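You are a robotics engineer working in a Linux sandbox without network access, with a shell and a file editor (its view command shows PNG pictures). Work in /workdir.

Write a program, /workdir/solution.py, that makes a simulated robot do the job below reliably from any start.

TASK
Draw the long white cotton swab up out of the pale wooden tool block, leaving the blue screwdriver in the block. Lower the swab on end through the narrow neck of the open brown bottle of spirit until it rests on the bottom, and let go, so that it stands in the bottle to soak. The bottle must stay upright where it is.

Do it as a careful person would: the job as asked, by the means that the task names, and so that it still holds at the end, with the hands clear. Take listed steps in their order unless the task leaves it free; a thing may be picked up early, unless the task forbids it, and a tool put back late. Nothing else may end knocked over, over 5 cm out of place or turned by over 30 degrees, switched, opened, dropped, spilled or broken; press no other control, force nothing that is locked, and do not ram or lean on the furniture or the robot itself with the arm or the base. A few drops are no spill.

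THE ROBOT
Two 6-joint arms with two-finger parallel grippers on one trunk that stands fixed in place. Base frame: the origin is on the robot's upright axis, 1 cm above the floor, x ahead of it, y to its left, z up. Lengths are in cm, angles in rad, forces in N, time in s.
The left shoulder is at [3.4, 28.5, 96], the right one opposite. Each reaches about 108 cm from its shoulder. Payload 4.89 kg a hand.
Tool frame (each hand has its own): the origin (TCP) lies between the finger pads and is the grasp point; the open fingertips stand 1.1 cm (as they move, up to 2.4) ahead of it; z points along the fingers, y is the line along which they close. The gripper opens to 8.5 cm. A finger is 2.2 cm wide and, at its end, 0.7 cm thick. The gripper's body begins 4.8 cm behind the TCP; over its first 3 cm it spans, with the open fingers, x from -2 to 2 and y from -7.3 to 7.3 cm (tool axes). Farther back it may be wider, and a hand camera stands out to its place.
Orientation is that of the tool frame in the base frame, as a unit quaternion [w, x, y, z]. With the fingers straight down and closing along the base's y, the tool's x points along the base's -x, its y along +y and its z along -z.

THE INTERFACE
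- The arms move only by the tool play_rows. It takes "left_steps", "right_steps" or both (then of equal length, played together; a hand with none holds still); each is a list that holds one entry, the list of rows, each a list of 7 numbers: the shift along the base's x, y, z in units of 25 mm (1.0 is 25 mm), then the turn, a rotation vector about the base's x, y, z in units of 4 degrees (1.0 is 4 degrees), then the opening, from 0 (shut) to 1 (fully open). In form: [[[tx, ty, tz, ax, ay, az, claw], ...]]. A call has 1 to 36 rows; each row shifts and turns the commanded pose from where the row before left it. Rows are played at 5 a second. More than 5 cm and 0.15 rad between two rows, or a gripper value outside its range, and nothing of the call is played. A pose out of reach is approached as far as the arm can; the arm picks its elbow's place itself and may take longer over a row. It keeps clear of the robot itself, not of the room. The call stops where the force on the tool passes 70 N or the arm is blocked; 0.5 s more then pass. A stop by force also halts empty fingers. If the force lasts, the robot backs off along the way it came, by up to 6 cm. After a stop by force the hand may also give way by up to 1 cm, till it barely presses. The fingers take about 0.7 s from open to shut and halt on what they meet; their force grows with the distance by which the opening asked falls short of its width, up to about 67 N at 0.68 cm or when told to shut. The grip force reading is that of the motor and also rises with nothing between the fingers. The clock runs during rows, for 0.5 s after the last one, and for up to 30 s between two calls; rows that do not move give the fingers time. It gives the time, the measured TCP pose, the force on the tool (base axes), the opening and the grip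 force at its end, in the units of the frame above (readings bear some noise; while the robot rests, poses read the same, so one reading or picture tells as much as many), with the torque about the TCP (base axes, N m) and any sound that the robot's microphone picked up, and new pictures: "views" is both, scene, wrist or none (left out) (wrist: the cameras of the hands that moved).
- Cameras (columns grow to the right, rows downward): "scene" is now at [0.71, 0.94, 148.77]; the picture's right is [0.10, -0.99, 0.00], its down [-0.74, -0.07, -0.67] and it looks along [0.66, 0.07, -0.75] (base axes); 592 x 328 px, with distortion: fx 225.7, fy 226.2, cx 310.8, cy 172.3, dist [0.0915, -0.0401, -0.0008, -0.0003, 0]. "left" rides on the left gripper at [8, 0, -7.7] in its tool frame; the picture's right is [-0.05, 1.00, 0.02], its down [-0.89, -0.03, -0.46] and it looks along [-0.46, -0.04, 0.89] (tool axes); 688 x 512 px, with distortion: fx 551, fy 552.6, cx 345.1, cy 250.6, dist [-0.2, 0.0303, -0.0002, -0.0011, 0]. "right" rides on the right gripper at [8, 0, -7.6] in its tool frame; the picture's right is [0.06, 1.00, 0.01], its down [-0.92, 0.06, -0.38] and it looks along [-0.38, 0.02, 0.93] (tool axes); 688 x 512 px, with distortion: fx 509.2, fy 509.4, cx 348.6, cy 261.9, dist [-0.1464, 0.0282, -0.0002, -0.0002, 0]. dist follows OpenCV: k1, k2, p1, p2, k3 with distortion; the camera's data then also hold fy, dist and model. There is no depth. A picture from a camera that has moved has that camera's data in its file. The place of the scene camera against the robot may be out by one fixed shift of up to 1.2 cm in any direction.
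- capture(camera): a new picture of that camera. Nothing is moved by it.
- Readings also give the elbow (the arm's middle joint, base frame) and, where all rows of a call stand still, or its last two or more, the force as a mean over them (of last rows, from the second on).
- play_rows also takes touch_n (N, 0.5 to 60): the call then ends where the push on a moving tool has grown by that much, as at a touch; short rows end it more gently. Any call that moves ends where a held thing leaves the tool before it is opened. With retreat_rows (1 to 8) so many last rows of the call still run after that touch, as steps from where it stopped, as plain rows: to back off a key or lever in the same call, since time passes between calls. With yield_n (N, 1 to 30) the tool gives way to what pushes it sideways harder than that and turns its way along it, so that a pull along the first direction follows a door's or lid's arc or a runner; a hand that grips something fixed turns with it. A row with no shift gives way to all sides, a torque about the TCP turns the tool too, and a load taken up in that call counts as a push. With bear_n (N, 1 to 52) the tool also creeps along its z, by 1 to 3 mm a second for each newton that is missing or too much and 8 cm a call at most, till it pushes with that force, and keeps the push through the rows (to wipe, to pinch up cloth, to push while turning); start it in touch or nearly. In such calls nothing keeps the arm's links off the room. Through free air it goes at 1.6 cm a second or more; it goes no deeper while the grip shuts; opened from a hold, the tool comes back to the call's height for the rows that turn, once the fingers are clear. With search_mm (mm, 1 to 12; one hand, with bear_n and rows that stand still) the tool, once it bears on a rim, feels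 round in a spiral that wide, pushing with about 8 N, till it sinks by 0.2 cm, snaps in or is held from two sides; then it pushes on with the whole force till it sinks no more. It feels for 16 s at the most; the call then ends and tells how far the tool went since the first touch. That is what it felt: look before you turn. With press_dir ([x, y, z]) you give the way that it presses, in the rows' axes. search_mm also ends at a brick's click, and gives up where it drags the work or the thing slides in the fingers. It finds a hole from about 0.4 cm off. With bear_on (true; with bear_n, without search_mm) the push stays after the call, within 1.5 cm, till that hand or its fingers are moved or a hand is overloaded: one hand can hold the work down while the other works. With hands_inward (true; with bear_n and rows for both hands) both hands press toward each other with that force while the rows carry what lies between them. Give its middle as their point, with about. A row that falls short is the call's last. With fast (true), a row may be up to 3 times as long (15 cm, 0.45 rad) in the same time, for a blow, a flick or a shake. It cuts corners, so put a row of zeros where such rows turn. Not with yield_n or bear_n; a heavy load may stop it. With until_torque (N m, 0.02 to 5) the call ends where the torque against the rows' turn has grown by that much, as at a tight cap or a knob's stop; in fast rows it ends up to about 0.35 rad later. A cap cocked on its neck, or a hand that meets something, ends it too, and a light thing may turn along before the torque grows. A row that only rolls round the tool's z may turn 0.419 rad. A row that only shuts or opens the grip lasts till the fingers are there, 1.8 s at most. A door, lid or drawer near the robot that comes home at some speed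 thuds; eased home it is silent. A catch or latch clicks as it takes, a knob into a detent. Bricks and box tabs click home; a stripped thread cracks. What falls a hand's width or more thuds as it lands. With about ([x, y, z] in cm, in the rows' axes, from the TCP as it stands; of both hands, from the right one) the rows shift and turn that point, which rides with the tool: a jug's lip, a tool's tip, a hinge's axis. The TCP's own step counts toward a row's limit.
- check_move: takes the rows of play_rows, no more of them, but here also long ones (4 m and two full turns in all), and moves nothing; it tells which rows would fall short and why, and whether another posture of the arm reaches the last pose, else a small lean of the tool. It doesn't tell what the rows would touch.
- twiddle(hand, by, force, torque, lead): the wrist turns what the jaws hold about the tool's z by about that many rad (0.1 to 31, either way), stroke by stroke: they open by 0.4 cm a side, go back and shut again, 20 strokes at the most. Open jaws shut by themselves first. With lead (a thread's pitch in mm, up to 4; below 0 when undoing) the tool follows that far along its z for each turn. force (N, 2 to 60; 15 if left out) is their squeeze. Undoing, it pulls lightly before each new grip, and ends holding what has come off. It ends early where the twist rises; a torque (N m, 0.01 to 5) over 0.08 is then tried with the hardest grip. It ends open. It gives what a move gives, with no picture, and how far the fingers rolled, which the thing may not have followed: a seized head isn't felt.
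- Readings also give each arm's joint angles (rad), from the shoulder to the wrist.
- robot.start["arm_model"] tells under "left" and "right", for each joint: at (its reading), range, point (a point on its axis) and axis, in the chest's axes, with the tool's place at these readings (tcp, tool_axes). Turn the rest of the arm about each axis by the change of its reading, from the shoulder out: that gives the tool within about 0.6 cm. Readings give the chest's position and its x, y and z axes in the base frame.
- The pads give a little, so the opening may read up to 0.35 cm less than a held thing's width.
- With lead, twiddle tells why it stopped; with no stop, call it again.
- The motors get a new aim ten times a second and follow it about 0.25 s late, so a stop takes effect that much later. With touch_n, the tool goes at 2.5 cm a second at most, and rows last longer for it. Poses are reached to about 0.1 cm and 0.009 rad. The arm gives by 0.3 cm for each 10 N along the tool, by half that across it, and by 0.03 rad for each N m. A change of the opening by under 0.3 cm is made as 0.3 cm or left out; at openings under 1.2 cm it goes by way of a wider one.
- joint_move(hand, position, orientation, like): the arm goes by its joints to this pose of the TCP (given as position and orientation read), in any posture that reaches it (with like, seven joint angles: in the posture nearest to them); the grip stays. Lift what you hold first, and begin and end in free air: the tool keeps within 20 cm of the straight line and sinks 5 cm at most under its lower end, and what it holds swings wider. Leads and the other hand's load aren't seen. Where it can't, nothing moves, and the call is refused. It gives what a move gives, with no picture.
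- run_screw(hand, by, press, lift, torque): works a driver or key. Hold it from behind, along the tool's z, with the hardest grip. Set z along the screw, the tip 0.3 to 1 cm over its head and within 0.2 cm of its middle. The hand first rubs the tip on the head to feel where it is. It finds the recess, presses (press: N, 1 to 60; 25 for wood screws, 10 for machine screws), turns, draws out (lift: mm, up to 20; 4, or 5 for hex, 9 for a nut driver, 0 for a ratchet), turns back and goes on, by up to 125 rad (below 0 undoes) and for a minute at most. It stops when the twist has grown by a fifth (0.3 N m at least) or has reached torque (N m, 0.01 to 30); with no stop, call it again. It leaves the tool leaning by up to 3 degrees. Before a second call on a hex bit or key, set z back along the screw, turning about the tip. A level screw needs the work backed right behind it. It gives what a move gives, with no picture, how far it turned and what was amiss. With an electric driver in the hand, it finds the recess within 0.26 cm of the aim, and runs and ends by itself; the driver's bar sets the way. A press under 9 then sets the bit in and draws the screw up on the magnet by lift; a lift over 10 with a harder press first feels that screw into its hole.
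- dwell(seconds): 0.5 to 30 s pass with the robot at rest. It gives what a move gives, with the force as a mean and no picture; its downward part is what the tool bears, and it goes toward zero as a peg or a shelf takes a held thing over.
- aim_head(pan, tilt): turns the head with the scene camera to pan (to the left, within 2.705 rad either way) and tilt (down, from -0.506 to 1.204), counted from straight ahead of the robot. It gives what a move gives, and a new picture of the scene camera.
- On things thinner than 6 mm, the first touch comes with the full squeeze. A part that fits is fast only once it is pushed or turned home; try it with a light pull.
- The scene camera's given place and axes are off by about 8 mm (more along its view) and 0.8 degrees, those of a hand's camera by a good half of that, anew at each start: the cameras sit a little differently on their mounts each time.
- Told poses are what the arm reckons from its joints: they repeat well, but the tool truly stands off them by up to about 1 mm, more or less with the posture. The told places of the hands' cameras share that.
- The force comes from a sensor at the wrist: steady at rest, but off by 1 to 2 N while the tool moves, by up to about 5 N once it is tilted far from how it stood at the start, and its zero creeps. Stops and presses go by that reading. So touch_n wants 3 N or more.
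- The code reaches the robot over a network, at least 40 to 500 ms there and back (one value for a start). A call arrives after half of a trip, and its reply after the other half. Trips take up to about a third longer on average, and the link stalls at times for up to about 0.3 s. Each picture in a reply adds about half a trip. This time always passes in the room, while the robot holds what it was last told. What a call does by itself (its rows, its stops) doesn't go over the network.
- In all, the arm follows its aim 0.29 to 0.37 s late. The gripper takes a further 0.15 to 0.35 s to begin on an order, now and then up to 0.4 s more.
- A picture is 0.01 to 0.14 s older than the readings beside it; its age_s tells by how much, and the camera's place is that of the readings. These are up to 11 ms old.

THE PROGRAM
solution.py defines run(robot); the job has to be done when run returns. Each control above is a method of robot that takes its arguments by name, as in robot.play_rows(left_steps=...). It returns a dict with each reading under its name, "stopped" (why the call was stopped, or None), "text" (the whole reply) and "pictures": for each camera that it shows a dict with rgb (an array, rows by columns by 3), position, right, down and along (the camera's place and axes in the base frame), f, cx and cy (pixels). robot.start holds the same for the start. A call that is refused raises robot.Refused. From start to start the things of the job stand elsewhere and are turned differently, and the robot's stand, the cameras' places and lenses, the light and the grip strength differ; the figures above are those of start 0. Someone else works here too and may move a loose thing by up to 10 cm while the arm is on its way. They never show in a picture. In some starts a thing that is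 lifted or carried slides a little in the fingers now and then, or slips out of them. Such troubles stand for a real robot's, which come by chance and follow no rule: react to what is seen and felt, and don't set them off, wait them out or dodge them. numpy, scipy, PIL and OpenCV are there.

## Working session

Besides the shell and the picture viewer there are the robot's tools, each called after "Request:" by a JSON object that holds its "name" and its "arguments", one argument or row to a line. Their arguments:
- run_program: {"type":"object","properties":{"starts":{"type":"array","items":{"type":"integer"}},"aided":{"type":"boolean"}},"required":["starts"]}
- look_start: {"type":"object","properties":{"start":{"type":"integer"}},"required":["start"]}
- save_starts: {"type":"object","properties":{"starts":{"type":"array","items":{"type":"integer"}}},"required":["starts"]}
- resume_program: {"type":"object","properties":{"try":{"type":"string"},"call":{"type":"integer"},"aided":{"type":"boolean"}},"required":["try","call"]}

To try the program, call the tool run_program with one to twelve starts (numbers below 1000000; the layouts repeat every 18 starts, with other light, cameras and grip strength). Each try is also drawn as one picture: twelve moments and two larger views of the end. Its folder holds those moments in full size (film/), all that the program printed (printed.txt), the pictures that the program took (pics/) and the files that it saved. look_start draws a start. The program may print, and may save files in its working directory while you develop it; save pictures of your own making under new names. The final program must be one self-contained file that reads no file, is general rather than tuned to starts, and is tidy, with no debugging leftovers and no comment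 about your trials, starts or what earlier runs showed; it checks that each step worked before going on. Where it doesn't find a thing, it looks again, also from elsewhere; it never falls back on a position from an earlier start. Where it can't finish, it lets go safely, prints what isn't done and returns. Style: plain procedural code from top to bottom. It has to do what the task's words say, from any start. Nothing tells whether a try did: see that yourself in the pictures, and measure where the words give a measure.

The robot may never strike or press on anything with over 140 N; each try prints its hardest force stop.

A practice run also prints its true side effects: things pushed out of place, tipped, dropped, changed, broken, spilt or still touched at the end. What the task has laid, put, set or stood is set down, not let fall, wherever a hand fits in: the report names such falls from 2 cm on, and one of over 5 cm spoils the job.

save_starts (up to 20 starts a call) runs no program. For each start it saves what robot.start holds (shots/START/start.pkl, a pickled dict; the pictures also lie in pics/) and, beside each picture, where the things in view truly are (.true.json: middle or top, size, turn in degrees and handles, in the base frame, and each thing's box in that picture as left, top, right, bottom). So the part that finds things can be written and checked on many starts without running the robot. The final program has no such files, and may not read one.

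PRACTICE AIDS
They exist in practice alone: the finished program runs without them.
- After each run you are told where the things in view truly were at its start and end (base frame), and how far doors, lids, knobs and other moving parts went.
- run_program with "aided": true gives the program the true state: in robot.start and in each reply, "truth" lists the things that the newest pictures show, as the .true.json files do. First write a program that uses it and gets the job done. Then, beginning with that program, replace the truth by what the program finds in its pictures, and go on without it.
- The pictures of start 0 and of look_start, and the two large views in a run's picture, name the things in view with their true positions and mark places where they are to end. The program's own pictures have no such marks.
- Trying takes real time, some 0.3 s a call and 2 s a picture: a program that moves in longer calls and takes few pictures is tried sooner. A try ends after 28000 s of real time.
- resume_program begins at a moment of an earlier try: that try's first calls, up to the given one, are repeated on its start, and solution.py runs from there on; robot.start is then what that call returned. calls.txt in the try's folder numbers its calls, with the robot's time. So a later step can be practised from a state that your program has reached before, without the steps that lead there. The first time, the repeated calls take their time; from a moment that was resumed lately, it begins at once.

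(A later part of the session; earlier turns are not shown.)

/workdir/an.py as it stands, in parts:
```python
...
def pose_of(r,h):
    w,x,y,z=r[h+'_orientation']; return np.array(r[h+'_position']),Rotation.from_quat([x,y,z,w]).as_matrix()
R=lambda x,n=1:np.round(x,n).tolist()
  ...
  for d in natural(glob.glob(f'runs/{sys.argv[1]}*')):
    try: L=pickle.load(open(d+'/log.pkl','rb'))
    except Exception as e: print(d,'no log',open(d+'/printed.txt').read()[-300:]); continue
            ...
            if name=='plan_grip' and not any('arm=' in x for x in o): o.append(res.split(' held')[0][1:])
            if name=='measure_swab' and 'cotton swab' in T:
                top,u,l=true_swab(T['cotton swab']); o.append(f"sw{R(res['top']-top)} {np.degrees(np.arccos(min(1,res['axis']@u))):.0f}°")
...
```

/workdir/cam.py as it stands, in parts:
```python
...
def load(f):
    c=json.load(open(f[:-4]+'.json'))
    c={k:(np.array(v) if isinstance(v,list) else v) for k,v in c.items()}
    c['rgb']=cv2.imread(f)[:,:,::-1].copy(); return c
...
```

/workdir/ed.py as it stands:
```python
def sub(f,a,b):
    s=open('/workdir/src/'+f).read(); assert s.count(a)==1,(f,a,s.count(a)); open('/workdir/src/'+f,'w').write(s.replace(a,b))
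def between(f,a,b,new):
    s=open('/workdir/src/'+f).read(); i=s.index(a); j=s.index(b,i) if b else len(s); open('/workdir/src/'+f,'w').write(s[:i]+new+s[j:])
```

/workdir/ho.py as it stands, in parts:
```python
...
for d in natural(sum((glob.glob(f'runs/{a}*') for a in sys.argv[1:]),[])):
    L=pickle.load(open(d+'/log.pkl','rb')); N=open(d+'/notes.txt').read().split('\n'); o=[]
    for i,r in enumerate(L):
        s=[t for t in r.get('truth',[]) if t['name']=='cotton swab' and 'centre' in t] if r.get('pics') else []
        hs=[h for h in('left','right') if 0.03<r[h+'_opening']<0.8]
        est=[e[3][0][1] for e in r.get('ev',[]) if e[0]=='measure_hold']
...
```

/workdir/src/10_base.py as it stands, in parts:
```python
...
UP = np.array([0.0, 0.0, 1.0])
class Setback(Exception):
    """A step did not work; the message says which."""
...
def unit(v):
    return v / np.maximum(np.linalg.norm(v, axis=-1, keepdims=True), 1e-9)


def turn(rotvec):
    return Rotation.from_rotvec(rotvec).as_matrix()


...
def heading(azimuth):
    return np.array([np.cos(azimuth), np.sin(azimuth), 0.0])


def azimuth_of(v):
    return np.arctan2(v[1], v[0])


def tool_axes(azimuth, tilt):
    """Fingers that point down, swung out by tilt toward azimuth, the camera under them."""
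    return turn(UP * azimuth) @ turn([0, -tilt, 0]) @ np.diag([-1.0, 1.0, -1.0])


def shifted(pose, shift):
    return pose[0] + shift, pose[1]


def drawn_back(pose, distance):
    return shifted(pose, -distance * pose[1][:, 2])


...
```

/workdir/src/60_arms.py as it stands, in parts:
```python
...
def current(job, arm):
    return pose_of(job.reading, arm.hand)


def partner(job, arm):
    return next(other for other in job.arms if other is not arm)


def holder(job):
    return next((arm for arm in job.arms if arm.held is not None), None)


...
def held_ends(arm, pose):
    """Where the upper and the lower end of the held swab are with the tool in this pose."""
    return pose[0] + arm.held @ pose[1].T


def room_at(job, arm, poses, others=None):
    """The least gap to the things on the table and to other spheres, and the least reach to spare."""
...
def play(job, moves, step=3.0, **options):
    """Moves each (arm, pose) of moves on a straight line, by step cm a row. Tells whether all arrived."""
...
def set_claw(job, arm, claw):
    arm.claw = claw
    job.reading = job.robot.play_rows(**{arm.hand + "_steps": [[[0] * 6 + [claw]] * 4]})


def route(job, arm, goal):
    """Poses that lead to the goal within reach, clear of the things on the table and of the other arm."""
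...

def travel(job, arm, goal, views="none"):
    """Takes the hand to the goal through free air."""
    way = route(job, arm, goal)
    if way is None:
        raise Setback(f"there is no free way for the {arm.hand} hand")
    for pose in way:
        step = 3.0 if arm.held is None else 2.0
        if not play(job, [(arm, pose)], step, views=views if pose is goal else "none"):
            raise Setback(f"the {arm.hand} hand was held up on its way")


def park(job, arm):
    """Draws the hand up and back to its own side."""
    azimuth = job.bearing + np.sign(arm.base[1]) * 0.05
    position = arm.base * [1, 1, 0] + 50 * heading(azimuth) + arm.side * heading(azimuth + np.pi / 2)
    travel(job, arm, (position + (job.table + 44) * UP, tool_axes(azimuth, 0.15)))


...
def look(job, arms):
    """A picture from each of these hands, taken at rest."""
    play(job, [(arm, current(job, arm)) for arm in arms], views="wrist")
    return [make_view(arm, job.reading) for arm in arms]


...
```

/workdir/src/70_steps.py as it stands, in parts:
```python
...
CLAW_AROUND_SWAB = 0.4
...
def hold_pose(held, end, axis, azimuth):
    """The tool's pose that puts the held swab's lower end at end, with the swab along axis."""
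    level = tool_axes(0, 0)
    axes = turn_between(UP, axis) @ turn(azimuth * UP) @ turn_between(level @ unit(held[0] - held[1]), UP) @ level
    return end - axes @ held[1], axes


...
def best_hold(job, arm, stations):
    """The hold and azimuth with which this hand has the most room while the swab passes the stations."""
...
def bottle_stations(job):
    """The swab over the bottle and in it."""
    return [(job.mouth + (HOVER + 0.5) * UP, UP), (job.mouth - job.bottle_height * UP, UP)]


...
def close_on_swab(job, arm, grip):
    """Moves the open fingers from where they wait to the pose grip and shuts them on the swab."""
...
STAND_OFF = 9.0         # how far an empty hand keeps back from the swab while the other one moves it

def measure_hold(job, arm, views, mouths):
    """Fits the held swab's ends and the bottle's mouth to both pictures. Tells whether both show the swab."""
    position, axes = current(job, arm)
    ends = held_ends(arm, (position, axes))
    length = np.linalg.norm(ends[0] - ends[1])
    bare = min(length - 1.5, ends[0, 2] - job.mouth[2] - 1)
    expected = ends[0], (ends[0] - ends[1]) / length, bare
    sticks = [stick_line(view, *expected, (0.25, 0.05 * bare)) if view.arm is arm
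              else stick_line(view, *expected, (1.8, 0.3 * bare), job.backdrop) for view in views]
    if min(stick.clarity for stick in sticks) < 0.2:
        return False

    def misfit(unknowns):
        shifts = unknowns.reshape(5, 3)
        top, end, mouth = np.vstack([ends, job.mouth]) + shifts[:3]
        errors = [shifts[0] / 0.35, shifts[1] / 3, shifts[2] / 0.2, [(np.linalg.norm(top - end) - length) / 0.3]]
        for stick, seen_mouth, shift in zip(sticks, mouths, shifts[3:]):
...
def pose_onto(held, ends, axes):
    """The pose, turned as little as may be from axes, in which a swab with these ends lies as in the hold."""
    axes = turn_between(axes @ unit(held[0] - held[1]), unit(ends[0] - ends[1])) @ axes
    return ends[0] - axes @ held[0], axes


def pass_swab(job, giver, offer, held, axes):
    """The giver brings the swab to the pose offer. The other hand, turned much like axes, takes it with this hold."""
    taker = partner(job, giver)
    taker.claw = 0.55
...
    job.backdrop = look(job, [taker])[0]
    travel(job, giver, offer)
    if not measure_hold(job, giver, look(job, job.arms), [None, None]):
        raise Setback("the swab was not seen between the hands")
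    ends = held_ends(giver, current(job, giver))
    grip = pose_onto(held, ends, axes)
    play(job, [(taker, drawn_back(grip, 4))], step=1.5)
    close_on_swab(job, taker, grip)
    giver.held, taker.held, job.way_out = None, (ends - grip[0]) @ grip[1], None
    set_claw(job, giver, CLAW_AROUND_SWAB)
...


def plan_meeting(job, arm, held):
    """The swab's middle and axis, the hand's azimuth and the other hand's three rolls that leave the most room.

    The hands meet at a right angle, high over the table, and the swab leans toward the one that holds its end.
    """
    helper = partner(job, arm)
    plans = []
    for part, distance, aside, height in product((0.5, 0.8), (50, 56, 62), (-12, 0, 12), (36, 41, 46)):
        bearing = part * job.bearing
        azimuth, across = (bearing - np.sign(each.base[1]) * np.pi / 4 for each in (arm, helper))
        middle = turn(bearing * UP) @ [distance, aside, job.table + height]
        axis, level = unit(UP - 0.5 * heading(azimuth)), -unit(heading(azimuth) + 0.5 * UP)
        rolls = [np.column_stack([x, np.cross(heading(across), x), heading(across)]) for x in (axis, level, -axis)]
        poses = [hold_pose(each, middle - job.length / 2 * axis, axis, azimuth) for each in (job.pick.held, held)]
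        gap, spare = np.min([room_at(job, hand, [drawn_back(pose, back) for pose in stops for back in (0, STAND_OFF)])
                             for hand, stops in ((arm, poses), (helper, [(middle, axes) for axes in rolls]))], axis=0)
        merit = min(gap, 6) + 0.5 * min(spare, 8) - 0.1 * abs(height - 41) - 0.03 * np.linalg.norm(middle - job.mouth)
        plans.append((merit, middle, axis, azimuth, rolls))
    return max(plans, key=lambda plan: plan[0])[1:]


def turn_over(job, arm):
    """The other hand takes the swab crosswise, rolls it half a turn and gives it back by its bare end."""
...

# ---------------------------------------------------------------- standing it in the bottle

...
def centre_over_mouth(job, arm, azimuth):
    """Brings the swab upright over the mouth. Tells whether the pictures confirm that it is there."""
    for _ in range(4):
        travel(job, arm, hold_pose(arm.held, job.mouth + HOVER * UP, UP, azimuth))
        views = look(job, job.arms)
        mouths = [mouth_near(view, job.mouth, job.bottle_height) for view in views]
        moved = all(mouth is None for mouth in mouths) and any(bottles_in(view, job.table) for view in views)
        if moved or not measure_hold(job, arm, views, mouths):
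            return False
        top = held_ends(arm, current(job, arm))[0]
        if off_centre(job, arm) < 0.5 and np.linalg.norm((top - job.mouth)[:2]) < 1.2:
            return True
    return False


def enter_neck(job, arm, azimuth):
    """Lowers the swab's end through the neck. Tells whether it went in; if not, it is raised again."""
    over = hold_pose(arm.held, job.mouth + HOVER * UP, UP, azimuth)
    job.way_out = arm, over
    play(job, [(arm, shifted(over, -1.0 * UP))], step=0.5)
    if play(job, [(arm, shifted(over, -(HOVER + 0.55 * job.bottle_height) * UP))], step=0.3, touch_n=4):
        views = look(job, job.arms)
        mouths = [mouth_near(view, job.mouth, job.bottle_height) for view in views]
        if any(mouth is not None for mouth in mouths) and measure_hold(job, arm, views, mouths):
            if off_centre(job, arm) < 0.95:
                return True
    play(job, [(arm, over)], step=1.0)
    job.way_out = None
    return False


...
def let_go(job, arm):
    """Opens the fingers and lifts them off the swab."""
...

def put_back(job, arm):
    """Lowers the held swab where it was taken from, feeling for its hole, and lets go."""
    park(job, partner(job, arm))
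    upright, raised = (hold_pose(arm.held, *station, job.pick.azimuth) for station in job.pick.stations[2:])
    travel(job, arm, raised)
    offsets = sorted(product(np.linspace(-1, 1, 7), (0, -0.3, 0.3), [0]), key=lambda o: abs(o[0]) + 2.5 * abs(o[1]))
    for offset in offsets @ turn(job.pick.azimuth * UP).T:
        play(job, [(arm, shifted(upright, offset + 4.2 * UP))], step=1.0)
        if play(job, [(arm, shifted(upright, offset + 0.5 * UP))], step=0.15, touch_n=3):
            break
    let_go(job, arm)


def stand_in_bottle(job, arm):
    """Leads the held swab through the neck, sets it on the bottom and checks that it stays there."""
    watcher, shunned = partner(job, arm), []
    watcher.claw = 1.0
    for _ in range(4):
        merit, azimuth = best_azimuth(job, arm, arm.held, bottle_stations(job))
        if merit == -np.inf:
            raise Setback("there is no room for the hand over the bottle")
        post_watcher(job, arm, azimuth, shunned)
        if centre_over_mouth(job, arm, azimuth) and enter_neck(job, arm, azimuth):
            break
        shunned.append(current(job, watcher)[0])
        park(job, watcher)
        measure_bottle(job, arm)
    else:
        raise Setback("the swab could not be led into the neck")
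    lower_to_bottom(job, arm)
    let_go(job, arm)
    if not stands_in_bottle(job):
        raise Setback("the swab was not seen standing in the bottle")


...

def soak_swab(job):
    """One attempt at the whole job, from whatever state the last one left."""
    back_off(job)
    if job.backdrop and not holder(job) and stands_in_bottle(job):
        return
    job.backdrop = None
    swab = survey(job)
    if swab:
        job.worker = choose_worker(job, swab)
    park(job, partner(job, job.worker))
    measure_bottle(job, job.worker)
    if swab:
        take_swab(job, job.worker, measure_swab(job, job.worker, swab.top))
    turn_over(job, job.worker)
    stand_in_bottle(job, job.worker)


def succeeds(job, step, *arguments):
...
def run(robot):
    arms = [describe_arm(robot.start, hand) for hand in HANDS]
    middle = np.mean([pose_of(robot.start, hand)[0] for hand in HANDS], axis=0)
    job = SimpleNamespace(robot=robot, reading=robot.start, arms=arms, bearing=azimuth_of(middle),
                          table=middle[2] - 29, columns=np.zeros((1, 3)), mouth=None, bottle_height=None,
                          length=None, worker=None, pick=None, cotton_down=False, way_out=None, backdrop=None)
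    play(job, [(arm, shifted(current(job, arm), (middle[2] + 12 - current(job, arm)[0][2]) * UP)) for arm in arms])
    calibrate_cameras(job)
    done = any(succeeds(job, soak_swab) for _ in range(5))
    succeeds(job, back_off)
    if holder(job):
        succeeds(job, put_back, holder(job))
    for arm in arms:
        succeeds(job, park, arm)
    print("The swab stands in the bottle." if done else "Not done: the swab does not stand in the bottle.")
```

```bash
cd /workdir && cat > t16.py <<'EOF'
import sys,glob,pickle,re,numpy as np
from an import *
for d in sys.argv[1:]:
    L=pickle.load(open('runs/'+d+'/log.pkl','rb')); print(d); N=open('runs/'+d+'/notes.txt').read().split('\n'); o=[]
    for i,r in enumerate(L):
        s=[t for t in r.get('truth',[]) if t['name']=='cotton swab' and 'centre' in t] if r.get('pics') else []
        hs=[h for h in('left','right') if 0.03<r[h+'_opening']<0.8]
        if hs:
            h=hs[0];p,A=pose_of(r,h)
            m=[l.split('->')[1][6:60] for l in N if l.startswith(f'[{i}] measure_hold')]
            o.append(f"{r['clock']:.0f}:{h[0]}{r[h+'_opening']}"+(f"{R((np.array(s[0]['centre'])-p)@A,2)}t{s[0]['tilt']}" if s else ''.join(m)))
    print(' '.join(o).replace(', ',','))
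EOF
python3 t16.py 012_start106 019_start106 019_start116 019_start107 016_start116 019_start110
```

```text
012_start106
41:l0.44 44:l0.44 48:l0.44 51:l0.44 55:l0.44 58:l0.44 62:l0.44 63:l0.44{top=[-0.2,-0.05,0.95] end=[10.59,-0.11,12.4]}[92. 65:l0.44 66:l0.44{top=[-0.13,-0.06,1.09] end=[11.66,-0.11,11.69]}[9 68:l0.44 69:l0.44{top=[0.05,-0.02,1.06] end=[12.67,-0.06,10.78]}[92 71:l0.44 72:l0.44{top=[0.15,-0.05,1.13] end=[13.44,-0.05,10.08]}[92 74:l0.44 75:l0.44{top=[0.29,-0.02,1.12] end=[14.26,-0.01,9.14]}[92. 77:l0.44 80:l0.44 84:l0.44 88:l0.4 91:l0.4 94:l0.4 95:l0.4{top=[0.37,-0.01,0.77] end=[15.98,-0.13,4.75]}[92. 98:l0.4 99:l0.4{top=[0.35,-0.01,0.35] end=[16.45,0.03,0.03]}[92.2 101:l0.4 102:l0.4{top=[0.22,-0.08,-0.1] end=[15.7,0.42,-4.47]}[92.2 105:l0.4 106:l0.4 {top=[0.22,-0.08,-0.1] end=[15.7,0.42,-4.47]}[92. 109:l0.4 114:l0.4 118:l0.4 123:l0.4 126:l0.4 128:l0.4{top=[0.23,-0.02,-0.07] end=[15.82,0.54,-4.02]}[92 129:l0.4 131:l0.4{top=[0.25,-0.01,0.05] end=[16.0,0.53,-3.25]}[92.3 132:l0.4 134:l0.4{top=[0.26,0.0,0.13] end=[16.09,0.63,-2.73]}[92.32 135:l0.4 137:l0.4{top=[0.28,-0.02,0.23] end=[16.21,0.57,-1.97]}[92. 138:l0.4 140:l0.4{top=[0.28,-0.06,0.26] end=[16.29,0.58,-1.28]}[92. 141:l0.4 145:l0.4 149:l0.4 153:l0.4 158:l0.4 160:l0.4 162:l0.4{top=[-0.12,-0.02,-0.67] end=[15.12,0.59,-5.57]}[9 164:l0.4 165:l0.4{top=[-0.38,0.03,-1.4] end=[13.95,0.54,-8.71]}[92.
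019_start106
48:l0.44 50:l0.44 54:l0.44 60:l0.44 64:l0.44 68:l0.44 69:l0.44[3.21,-0.02,7.48]t152 71:l0.44 73:l0.44[3.36,-0.03,7.29]t149 75:l0.44 78:l0.44 80:l0.44 82:r0.21 85:r0.21 88:r0.21 91:r0.21 93:r0.21 94:r0.21[0.96,0.06,0.84]t63 99:r0.21 101:r0.21[1.05,-0.16,0.88]t26 103:r0.21 105:r0.21 108:l0.23 110:l0.23 112:l0.23 118:l0.23 121:l0.23 123:l0.23[4.45,-0.11,6.81]t2 124:l0.23 126:l0.23[4.41,-0.08,6.9]t3 127:l0.23 128:l0.23[4.41,-0.05,6.85]t1 130:l0.23 137:l0.23 138:l0.23[4.22,-0.06,6.97]t1 144:l0.23 147:l0.23 149:l0.23
019_start116
65:r0.48 68:r0.48 72:r0.48 78:r0.44 81:r0.44 85:r0.44 87:r0.44[2.4,0.07,8.1]t148 89:r0.44 90:r0.44[2.48,0.07,8.12]t147 92:r0.44 95:r0.44 98:l0.2 100:l0.2 102:l0.2 107:l0.2 108:l0.2 110:l0.2[1.12,0.02,0.76]t63 115:l0.17 116:l0.17[1.1,-0.01,0.4]t27 118:l0.17 121:l0.17 124:l0.2 126:r0.24 128:r0.24 136:r0.24 138:r0.24 142:r0.24 143:r0.24[2.02,-0.0,8.45]t1 144:r0.24 146:r0.24[2.14,0.03,8.4]t1 148:r0.24 155:r0.24 156:r0.24[2.06,0.09,8.4]t1 161:r0.24 165:r0.24 167:r0.24
019_start107
52:l0.32 54:l0.32 58:l0.32 65:l0.4 68:l0.4 72:l0.4 74:l0.4[2.27,0.01,7.14]t150 76:l0.4 77:l0.4[2.3,-0.01,7.08]t150 80:l0.4 82:l0.4 85:l0.4 87:r0.16 90:r0.16 95:r0.16 96:r0.16 97:r0.16[0.75,0.03,0.8]t64 103:r0.16 104:r0.16[0.87,-0.04,0.83]t27 106:r0.16 109:r0.16 111:l0.2 114:l0.2 116:l0.2 122:l0.2 126:l0.2 127:l0.2[2.61,-0.07,6.95]t2 129:l0.2 130:l0.2[2.67,-0.04,6.97]t2 132:l0.2 139:l0.2 140:l0.2[2.68,-0.07,6.96]t1 145:l0.2 148:l0.2 150:l0.2
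016_start116
68:r0.37 70:r0.37 74:r0.37 80:r0.44 84:r0.44 85:r0.44 86:r0.44 88:r0.44{top=[0.66,0.0,0.67] end=[5.22,-0.05,15.91]}[65.78 90:r0.44 97:r0.44 98:r0.44{top=[0.67,-0.03,0.66] end=[5.37,-0.1,15.87]}[65.8
019_start110
45:l0.33 48:l0.33 52:l0.33 57:l0.33 61:l0.33 65:l0.33 66:l0.33[3.92,-0.04,6.34]t154 68:l0.33 70:l0.33[3.93,-0.02,6.36]t154 72:l0.33 74:l0.33 77:l0.33 79:r0.15 81:r0.15 84:r0.15 87:r0.15 90:r0.15 92:r0.15 93:r0.15[0.89,-0.02,0.41]t63 98:r0.15 100:r0.15[0.86,-0.01,0.33]t26 102:r0.15 104:r0.15 106:l0.25 108:l0.2 111:l0.2 115:l0.2 118:l0.2 119:l0.2[1.91,0.02,7.67]t1 120:l0.2 122:l0.2[1.9,0.01,7.61]t1 124:l0.2 130:l0.2 132:l0.2[1.89,0.04,7.69]t0 136:l0.2 141:l0.2 142:l0.2
```

```bash
cd /workdir && cat t11.py; python3 t11.py 008 009 010 011 012 016 017 2>&1 | cut -c1-170 | head -90
```

```text
import sys,glob,re,pickle
from an import *
rows=[]
for d in natural(sum((glob.glob(f'runs/{p}*') for p in sys.argv[1:]),[])):
    N=open(d+'/notes.txt').read().split('\n'); L=pickle.load(open(d+'/log.pkl','rb'))
    g=lambda l:[np.array(eval(re.search(k+r'=(\[[^]]*\])',l).group(1))) for k in('top','end')]
    P=[l for l in N if 'plan_grip ->' in l]; H=[l for l in N if 'measure_hold -> True' in l]
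    if not P or not H or len(H)>6: continue
    t0,e0=g(P[-1]); t1,e1=g(H[-1]); a=(e0-t0)/np.linalg.norm(e0-t0); p=np.array([a[2],0,-a[0]])
    ops=[min(r['left_opening'],r['right_opening']) for r in L]; ops=[o for o in ops if o<.8]; u=[o for i,o in enumerate(ops) if i==0 or o!=ops[i-1]]
    F=max(max(r['left_grip_force'],r['right_grip_force']) for r in L)
    rows.append(((t1-t0)@p,f"{d[5:]} top {(t1-t0)@p:.2f} end {(e1-e0)@p:.2f} ax {(e1-e0)@a:.2f} t={np.degrees(np.arctan2(a[0],a[2])):.0f} F={F:.0f} {u}"))
for _,s in sorted(rows): print(s)
011_start34 top -0.42 end -0.70 ax 0.14 t=40 F=40 [0.35]
016_start119 top -0.32 end -0.02 ax -0.08 t=20 F=36 [0.41]
010_start21 top -0.27 end 0.46 ax 0.05 t=35 F=84 [0.4]
011_start27 top -0.21 end -0.12 ax 0.23 t=35 F=86 [0.4]
009_start10 top -0.21 end -0.11 ax -0.07 t=35 F=27 [0.32]
017_start127 top -0.16 end 0.09 ax 0.15 t=35 F=29 [0.4, 0.36, 0.32]
009_start14 top -0.16 end 0.03 ax 0.25 t=35 F=34 [0.49]
011_start35 top -0.14 end 1.34 ax 0.16 t=30 F=61 [0.32, 0.29, 0.32, 0.29]
009_start17 top -0.14 end 0.06 ax 0.64 t=30 F=46 [0.32]
017_start124 top -0.13 end 0.19 ax 0.16 t=40 F=68 [0.36, 0.32, 0.36, 0.32, 0.36]
009_start13 top -0.13 end -0.33 ax 0.32 t=35 F=71 [0.43]
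011_start28 top -0.13 end -0.16 ax 0.09 t=35 F=90 [0.33]
008_start6 top -0.12 end -0.13 ax 0.06 t=30 F=76 [0.44]
012_start109 top -0.10 end 0.13 ax 0.09 t=35 F=89 [0.31]
009_start11 top -0.09 end -0.27 ax 0.04 t=20 F=67 [0.41]
011_start29 top -0.08 end -0.15 ax 0.09 t=20 F=81 [0.41]
012_start104 top -0.08 end 0.98 ax 0.09 t=45 F=31 [0.42]
008_start2 top -0.08 end 0.15 ax -0.10 t=30 F=67 [0.32]
017_start125 top -0.07 end -0.15 ax 0.19 t=30 F=25 [0.31]
017_start36 top -0.07 end -0.16 ax 0.01 t=35 F=80 [0.43]
012_start108 top -0.05 end 0.02 ax 0.25 t=35 F=66 [0.44]
012_start102 top -0.05 end 0.36 ax 0.13 t=25 F=55 [0.36]
012_start105 top -0.04 end 0.00 ax -0.04 t=30 F=50 [0.33]
016_start117 top -0.03 end 0.44 ax 0.36 t=35 F=18 [0.34]
009_start12 top -0.01 end 0.29 ax 0.79 t=25 F=78 [0.0, 0.45]
017_start110 top -0.00 end 0.03 ax 0.03 t=25 F=22 [0.4]
012_start103 top 0.00 end -0.13 ax 0.06 t=30 F=43 [0.32]
017_start126 top 0.01 end 0.13 ax -0.04 t=35 F=66 [0.43]
008_start7 top 0.02 end 0.31 ax 0.11 t=35 F=55 [0.35]
010_start24 top 0.02 end -0.01 ax 0.17 t=30 F=32 [0.4, 0.49]
017_start123 top 0.02 end -0.07 ax 0.13 t=30 F=54 [0.32]
016_start107 top 0.02 end 1.01 ax 0.31 t=30 F=70 [0.32, 0.28]
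017_start129 top 0.03 end 0.15 ax -0.03 t=35 F=41 [0.36, 0.49]
009_start15 top 0.04 end -0.10 ax 0.43 t=30 F=90 [0.4, 0.36]
011_start30 top 0.04 end 1.59 ax -0.07 t=25 F=54 [0.36]
017_start122 top 0.05 end 0.33 ax 0.17 t=35 F=34 [0.48]
010_start22 top 0.05 end 0.11 ax 0.10 t=40 F=43 [0.47]
016_start112 top 0.06 end 0.21 ax -0.15 t=40 F=49 [0.48]
011_start37 top 0.06 end 0.28 ax 0.30 t=35 F=41 [0.33]
009_start19 top 0.06 end 0.27 ax 0.01 t=35 F=82 [0.31]
017_start25 top 0.06 end -0.00 ax 0.22 t=35 F=48 [0.4, 0.36]
008_start9 top 0.07 end 0.14 ax 0.39 t=35 F=72 [0.39, 0.31]
010_start8 top 0.07 end -0.23 ax -0.03 t=20 F=69 [0.48]
012_start101 top 0.09 end -0.04 ax 0.12 t=20 F=38 [0.4]
008_start4 top 0.09 end -0.02 ax 0.30 t=40 F=44 [0.48]
016_start120 top 0.09 end -0.09 ax 0.28 t=25 F=66 [0.36]
011_start33 top 0.11 end 0.10 ax 0.02 t=30 F=77 [0.32]
016_start114 top 0.11 end 0.06 ax -0.04 t=30 F=72 [0.45]
008_start3 top 0.11 end 0.30 ax 1.16 t=35 F=32 [0.4, 0.49]
010_start23 top 0.12 end -0.11 ax -0.04 t=35 F=82 [0.4]
016_start113 top 0.13 end -0.13 ax -0.01 t=35 F=74 [0.4, 0.32]
016_start115 top 0.13 end 0.14 ax -0.15 t=35 F=80 [0.38, 0.35]
012_start33 top 0.13 end -0.07 ax 0.19 t=30 F=78 [0.32]
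016_start118 top 0.15 end 0.53 ax 0.39 t=30 F=79 [0.32, 0.29]
016_start106 top 0.17 end 0.08 ax -0.01 t=40 F=52 [0.44]
011_start32 top 0.18 end -0.49 ax 0.15 t=40 F=45 [0.48]
016_start121 top 0.18 end 0.33 ax -0.05 t=40 F=44 [0.39]
010_start26 top 0.18 end 0.08 ax -0.01 t=20 F=87 [0.35, 0.48]
009_start20 top 0.19 end 0.18 ax 0.06 t=30 F=31 [0.4]
008_start1 top 0.23 end 0.23 ax 0.11 t=35 F=68 [0.31]
009_start18 top 0.26 end 0.26 ax 0.76 t=35 F=53 [0.43]
012_start111 top 0.27 end -0.31 ax 0.05 t=35 F=18 [0.4]
011_start31 top 0.31 end 0.13 ax 0.21 t=35 F=93 [0.39, 0.45, 0.31]
009_start16 top 0.35 end 0.48 ax 0.43 t=40 F=23 [0.35]
017_start128 top 0.45 end -0.17 ax 0.11 t=25 F=34 [0.35, 0.38]
011_start36 top 0.52 end -0.41 ax -0.04 t=35 F=80 [0.43]
010_start3 top 0.63 end -0.77 ax 0.14 t=35 F=32 [0.36, 0.49]
017_start116 top 0.70 end -0.22 ax 0.11 t=20 F=84 [0.48, 0.44]
012_start110 top 0.78 end -0.33 ax 0.36 t=25 F=21 [0.35, 0.4]
011_start25 top 0.78 end -0.25 ax 0.23 t=35 F=49 [0.48, 0.44]
016_start116 top 0.79 end -0.00 ax 0.12 t=20 F=84 [0.37, 0.44, 0.0]
012_start107 top 0.87 end -0.22 ax 0.32 t=30 F=72 [0.4, 0.0]
008_start5 top 0.96 end -0.16 ax -0.09 t=35 F=32 [0.45, 0.4]
```

```bash
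cd /workdir && python3 - <<'EOF'
from ed import *
F='70_steps.py'
between(F,'def pass_swab','# ---------------------------------------------------------------- standing it in the bottle','''def pass_swab(job, giver, offer, held, axes):
    """The giver brings the swab to the pose offer. The other hand, turned much like axes, takes it with this hold."""
    taker = partner(job, giver)
    taker.claw = 0.55
    travel(job, giver, drawn_back(offer, STAND_OFF))
    travel(job, taker, drawn_back(pose_onto(held, held_ends(giver, offer), axes), STAND_OFF))
    backdrop = look(job, [taker])[0]
    travel(job, giver, offer)
    measure_hold(job, giver, look(job, job.arms), backdrop)
    ends = held_ends(giver, current(job, giver))
    grip = pose_onto(held, ends, axes)
    play(job, [(taker, drawn_back(grip, 4))], step=1.5)
    close_on_swab(job, taker, grip)
    giver.held, taker.held, job.way_out = None, (ends - grip[0]) @ grip[1], None
    set_claw(job, giver, CLAW_AROUND_SWAB)
    play(job, [(giver, drawn_back(current(job, giver), STAND_OFF))], step=1.5)


def plan_meeting(job, arm):
    """The poses, with the most room, in which this hand gives and retakes the swab and the other one holds it.

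    The hands meet at a right angle, high over the table, and the swab leans toward the one that holds its end.
    """
    helper, held = partner(job, arm), best_hold(job, arm, bottle_stations(job)).held
    plans = []
    for part, distance, aside, height in product((0.5, 0.8), (50, 56, 62), (-12, 0, 12), (36, 41, 46)):
        bearing = part * job.bearing
        azimuth, across = (bearing - np.sign(each.base[1]) * np.pi / 4 for each in (arm, helper))
        middle, axis = turn(bearing * UP) @ [distance, aside, job.table + height], unit(UP - 0.5 * heading(azimuth))
        give, take = (hold_pose(each, middle - job.length / 2 * axis, axis, azimuth) for each in (job.pick.held, held))
        before, after = ((middle, np.column_stack([x, np.cross(heading(across), x), heading(across)]))
                         for x in (axis, -axis))
        gap, spare = np.min([room_at(job, each, [pose, drawn_back(pose, STAND_OFF)])
                             for each, pose in ((arm, give), (arm, take), (helper, before), (helper, after))], axis=0)
        merit = min(gap, 6) + 0.5 * min(spare, 8) - 0.1 * abs(height - 41) - 0.03 * np.linalg.norm(middle - job.mouth)
        plans.append(SimpleNamespace(merit=merit, held=held, give=give, take=take, before=before, after=after))
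    return max(plans, key=lambda plan: plan.merit)


def turn_over(job, arm):
    """The other hand takes the swab crosswise, rolls it half a turn and gives it back by its bare end."""
    helper, plan = partner(job, arm), plan_meeting(job, arm)
    if not job.cotton_down:
        crosswise = np.outer([0.56, -0.44], [job.length, 0, 0]) + [0, 0, 1.0]
        pass_swab(job, arm, plan.give, crosswise, plan.before[1])
        helper.held, job.cotton_down = helper.held[::-1], True
    if helper.held is not None:
        pass_swab(job, helper, plan.after, plan.held, plan.take[1])


''')
sub(F,'def measure_hold(job, arm, views, mouths):','def measure_hold(job, arm, views, backdrop, mouths=(None, None)):')
sub(F,'(1.8, 0.3 * bare), job.backdrop)','(1.8, 0.3 * bare), backdrop)')
sub(F,'if moved or not measure_hold(job, arm, views, mouths):','if moved or not measure_hold(job, arm, views, job.backdrop, mouths):')
sub(F,'and measure_hold(job, arm, views, mouths):','and measure_hold(job, arm, views, job.backdrop, mouths):')
sub(F,'''        shunned.append(current(job, watcher)[0])
''','''        shunned.append(current(job, watcher)[0])
        job.backdrop = None
''')
between(F,'def put_back','def stand_in_bottle','')
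sub(F,'''def soak_swab(job):''','''def put_back(job, arm):
    """Lowers the swab, held by its end, where it was taken from, feeling for its hole, and lets go."""
    upright, raised = (hold_pose(arm.held, *station, job.pick.azimuth) for station in job.pick.stations[2:])
    travel(job, arm, raised)
    offsets = sorted(product(np.linspace(-1, 1, 7), (0, -0.3, 0.3), [0]), key=lambda o: abs(o[0]) + 2.5 * abs(o[1]))
    for offset in offsets @ turn(job.pick.azimuth * UP).T:
        play(job, [(arm, shifted(upright, offset + 4.2 * UP))], step=1.0)
        if play(job, [(arm, shifted(upright, offset + 0.5 * UP))], step=0.15, touch_n=3):
            break
    let_go(job, arm)


def lay_down(job, arm):
    """Lowers the swab, held crosswise, onto the freest spot between block and bottle, and lets go."""
    spots = np.linspace(job.pick.stations[1][0], job.mouth - job.bottle_height * UP, 9) + 1.5 * UP
    poses = [(spot, tool_axes(azimuth_of(spot - arm.base) + swing, 0.3)) for spot in spots for swing in (-0.8, 0, 0.8)]
    low = max(poses, key=lambda pose: room_at(job, arm, [pose]))
    travel(job, arm, shifted(low, 5 * UP))
    play(job, [(arm, low)], step=0.15, touch_n=3)
    let_go(job, arm)


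def soak_swab(job):''')
sub(F,'''        succeeds(job, put_back, holder(job))
''','''        succeeds(job, park, partner(job, holder(job)))
        succeeds(job, put_back if holder(job) is job.worker else lay_down, holder(job))
''')
between('60_arms.py','def travel','def park','''def travel(job, arm, goal, views="none"):
    """Takes the hand to the goal through free air. Its camera is rolled to or from the top only on the spot."""
    rolls = [(position, tool_axes(azimuth_of(axes[:, 2]), np.arccos(-axes[2, 2])))
             for position, axes in (current(job, arm), goal) if axes[2, 0] > 0.6]
    for stop in rolls + [goal]:
        way = route(job, arm, stop)
        if way is None:
            raise Setback(f"there is no free way for the {arm.hand} hand")
        for pose in way:
            step = 3.0 if arm.held is None else 2.0
            if not play(job, [(arm, pose)], step, views=views if pose is goal else "none"):
                raise Setback(f"the {arm.hand} hand was held up on its way")


''')
EOF
python3 t13.py all | cut -c1-130; sh build.sh
```

```text
Traceback (most recent call last):
  File "/workdir/t13.py", line 30, in <module>
    print(n%18,n,arm.hand,r,'tilts',T(p.held),T(holder(job).held),'calls',job.n,'gaps',job.marks[::2],f'min {min(job.gaps):.1f} spare {job.spare:.1f} carry {job.carry:.0f} at {R(plan_meeting(job,arm,p.held)[0]-job.table*UP,0)} cpu {time.time()-t:.1f}')
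                                                                                                                                                                                  ~~~~~~~~~~~~^^^^^^^^^^^^^^^^
TypeError: plan_meeting() takes 2 positional arguments but 3 were given
```

```bash
cd /workdir && sed -i 's/plan_meeting(job,arm,p.held)\[0\]/plan_meeting(job,arm).before[0]/' t13.py; python3 t13.py all | cut -c1-130
```

```text
0 36 right ok tilts 45 20 calls 18 gaps [3.5, 4.0] min 3.1 spare 7.6 carry 124 at [62.0, -2.0, 41.0] cpu 0.9
0 108 right ok tilts 45 20 calls 18 gaps [3.1, 3.8] min 2.8 spare 7.8 carry 124 at [62.0, -2.0, 41.0] cpu 0.8
0 126 right ok tilts 45 20 calls 18 gaps [3.6, 3.9] min 3.3 spare 7.6 carry 124 at [62.0, -2.0, 41.0] cpu 0.9
1 37 right ok tilts 40 20 calls 18 gaps [3.1, 3.2] min 3.1 spare 7.7 carry 122 at [62.0, -3.0, 41.0] cpu 0.8
1 109 right ok tilts 40 20 calls 18 gaps [3.3, 3.4] min 3.1 spare 7.6 carry 122 at [62.0, -4.0, 41.0] cpu 0.9
1 127 right ok tilts 40 20 calls 18 gaps [2.9, 3.4] min 2.9 spare 7.6 carry 122 at [62.0, -3.0, 41.0] cpu 0.8
2 110 right ok tilts 25 20 calls 17 gaps [2.8, 3.2] min 2.8 spare 7.7 carry 101 at [62.0, -2.0, 41.0] cpu 0.8
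2 128 right ok tilts 25 20 calls 16 gaps [3.5, 3.4] min 3.3 spare 7.8 carry 89 at [62.0, -2.0, 41.0] cpu 0.7
3 111 left ok tilts 30 35 calls 18 gaps [3.5, 3.9] min 3.0 spare 10.0 carry 89 at [62.0, 0.0, 41.0] cpu 0.7
3 129 left ok tilts 30 35 calls 18 gaps [3.4, 4.0] min 3.2 spare 10.0 carry 88 at [62.0, 0.0, 41.0] cpu 0.7
4 112 right ok tilts 40 45 calls 19 gaps [3.3, 4.0] min 3.2 spare 3.0 carry 139 at [62.0, -4.0, 41.0] cpu 0.9
5 113 right ok tilts 40 25 calls 18 gaps [3.4, 3.5] min 3.3 spare 2.6 carry 144 at [62.0, -6.0, 41.0] cpu 0.6
6 114 left ok tilts 30 30 calls 16 gaps [3.3, 4.0] min 3.0 spare 10.1 carry 96 at [62.0, 4.0, 41.0] cpu 0.6
7 25 left ok tilts 45 20 calls 18 gaps [3.0, 3.9] min 2.8 spare 7.2 carry 114 at [62.0, -0.0, 41.0] cpu 0.8
7 115 left ok tilts 45 25 calls 18 gaps [3.6, 4.1] min 3.4 spare 7.2 carry 114 at [62.0, -0.0, 41.0] cpu 0.8
8 116 right ok tilts 20 20 calls 16 gaps [4.0, 4.0] min 3.6 spare 2.0 carry 151 at [62.0, -14.0, 41.0] cpu 0.6
9 27 right ok tilts 35 20 calls 17 gaps [2.8, 3.4] min 2.8 spare 3.2 carry 112 at [62.0, -3.0, 41.0] cpu 0.7
9 117 right ok tilts 35 20 calls 17 gaps [2.9, 3.4] min 2.9 spare 3.2 carry 113 at [62.0, -3.0, 41.0] cpu 0.7
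10 28 right ok tilts 40 30 calls 18 gaps [2.7, 3.2] min 2.7 spare 6.2 carry 118 at [62.0, 0.0, 41.0] cpu 0.7
10 118 right ok tilts 40 25 calls 17 gaps [2.4, 3.0] min 2.4 spare 6.4 carry 118 at [62.0, 0.0, 41.0] cpu 0.8
11 29 left ok tilts 20 20 calls 19 gaps [3.3, 3.3] min 2.8 spare 5.0 carry 97 at [62.0, -1.0, 41.0] cpu 0.8
11 101 left ok tilts 20 20 calls 18 gaps [2.9, 3.3] min 2.9 spare 4.9 carry 97 at [62.0, -1.0, 41.0] cpu 0.8
11 119 left ok tilts 20 20 calls 19 gaps [3.3, 3.4] min 2.2 spare 5.3 carry 96 at [62.0, -1.0, 41.0] cpu 3.3
12 30 right ok tilts 20 25 calls 17 gaps [3.0, 3.8] min 2.8 spare 1.7 carry 110 at [62.0, -14.0, 41.0] cpu 0.6
12 102 right ok tilts 20 30 calls 17 gaps [3.6, 3.7] min 3.4 spare 2.3 carry 106 at [62.0, -4.0, 41.0] cpu 0.6
12 120 right ok tilts 20 25 calls 17 gaps [3.3, 3.7] min 3.2 spare 1.9 carry 108 at [62.0, -14.0, 41.0] cpu 0.7
13 31 right ok tilts 35 20 calls 17 gaps [2.6, 3.4] min 2.6 spare 5.9 carry 117 at [62.0, -12.0, 41.0] cpu 0.7
13 103 right ok tilts 50 20 calls 18 gaps [3.1, 3.5] min 2.9 spare 5.1 carry 124 at [62.0, 0.0, 41.0] cpu 1.2
13 121 right ok tilts 40 20 calls 18 gaps [3.2, 3.4] min 3.1 spare 5.1 carry 124 at [62.0, 0.0, 41.0] cpu 0.7
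14 32 right ok tilts 40 20 calls 17 gaps [3.7, 4.1] min 3.2 spare 1.9 carry 106 at [62.0, -4.0, 41.0] cpu 0.6
14 104 right ok tilts 40 20 calls 17 gaps [3.8, 4.2] min 3.4 spare 1.8 carry 108 at [62.0, -4.0, 41.0] cpu 0.6
14 122 right ok tilts 45 20 calls 18 gaps [3.1, 4.1] min 3.0 spare 1.7 carry 131 at [62.0, -4.0, 41.0] cpu 0.7
15 33 right ok tilts 30 20 calls 17 gaps [3.1, 3.3] min 2.9 spare 9.1 carry 103 at [62.0, -5.0, 41.0] cpu 0.7
15 105 right ok tilts 30 20 calls 17 gaps [3.1, 3.4] min 3.1 spare 9.1 carry 104 at [62.0, -5.0, 41.0] cpu 0.7
15 123 right ok tilts 30 20 calls 17 gaps [3.0, 3.3] min 3.0 spare 9.1 carry 103 at [62.0, -5.0, 41.0] cpu 0.7
16 34 left ok tilts 30 45 calls 16 gaps [3.6, 3.6] min 3.4 spare 5.7 carry 106 at [62.0, 2.0, 41.0] cpu 0.6
16 106 left ok tilts 30 45 calls 16 gaps [3.6, 3.7] min 3.1 spare 5.7 carry 105 at [62.0, 2.0, 41.0] cpu 0.6
16 124 left ok tilts 30 45 calls 16 gaps [3.9, 3.6] min 3.5 spare 5.6 carry 106 at [62.0, 2.0, 41.0] cpu 0.6
17 35 left ok tilts 25 30 calls 16 gaps [3.0, 3.1] min 3.0 spare 3.9 carry 112 at [62.0, 6.0, 41.0] cpu 0.6
17 107 left ok tilts 30 30 calls 17 gaps [3.0, 3.0] min 2.8 spare 3.1 carry 123 at [62.0, 6.0, 41.0] cpu 0.6
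17 125 left ok tilts 30 30 calls 17 gaps [3.1, 3.1] min 3.0 spare 3.4 carry 125 at [62.0, 6.0, 41.0] cpu 0.6
```

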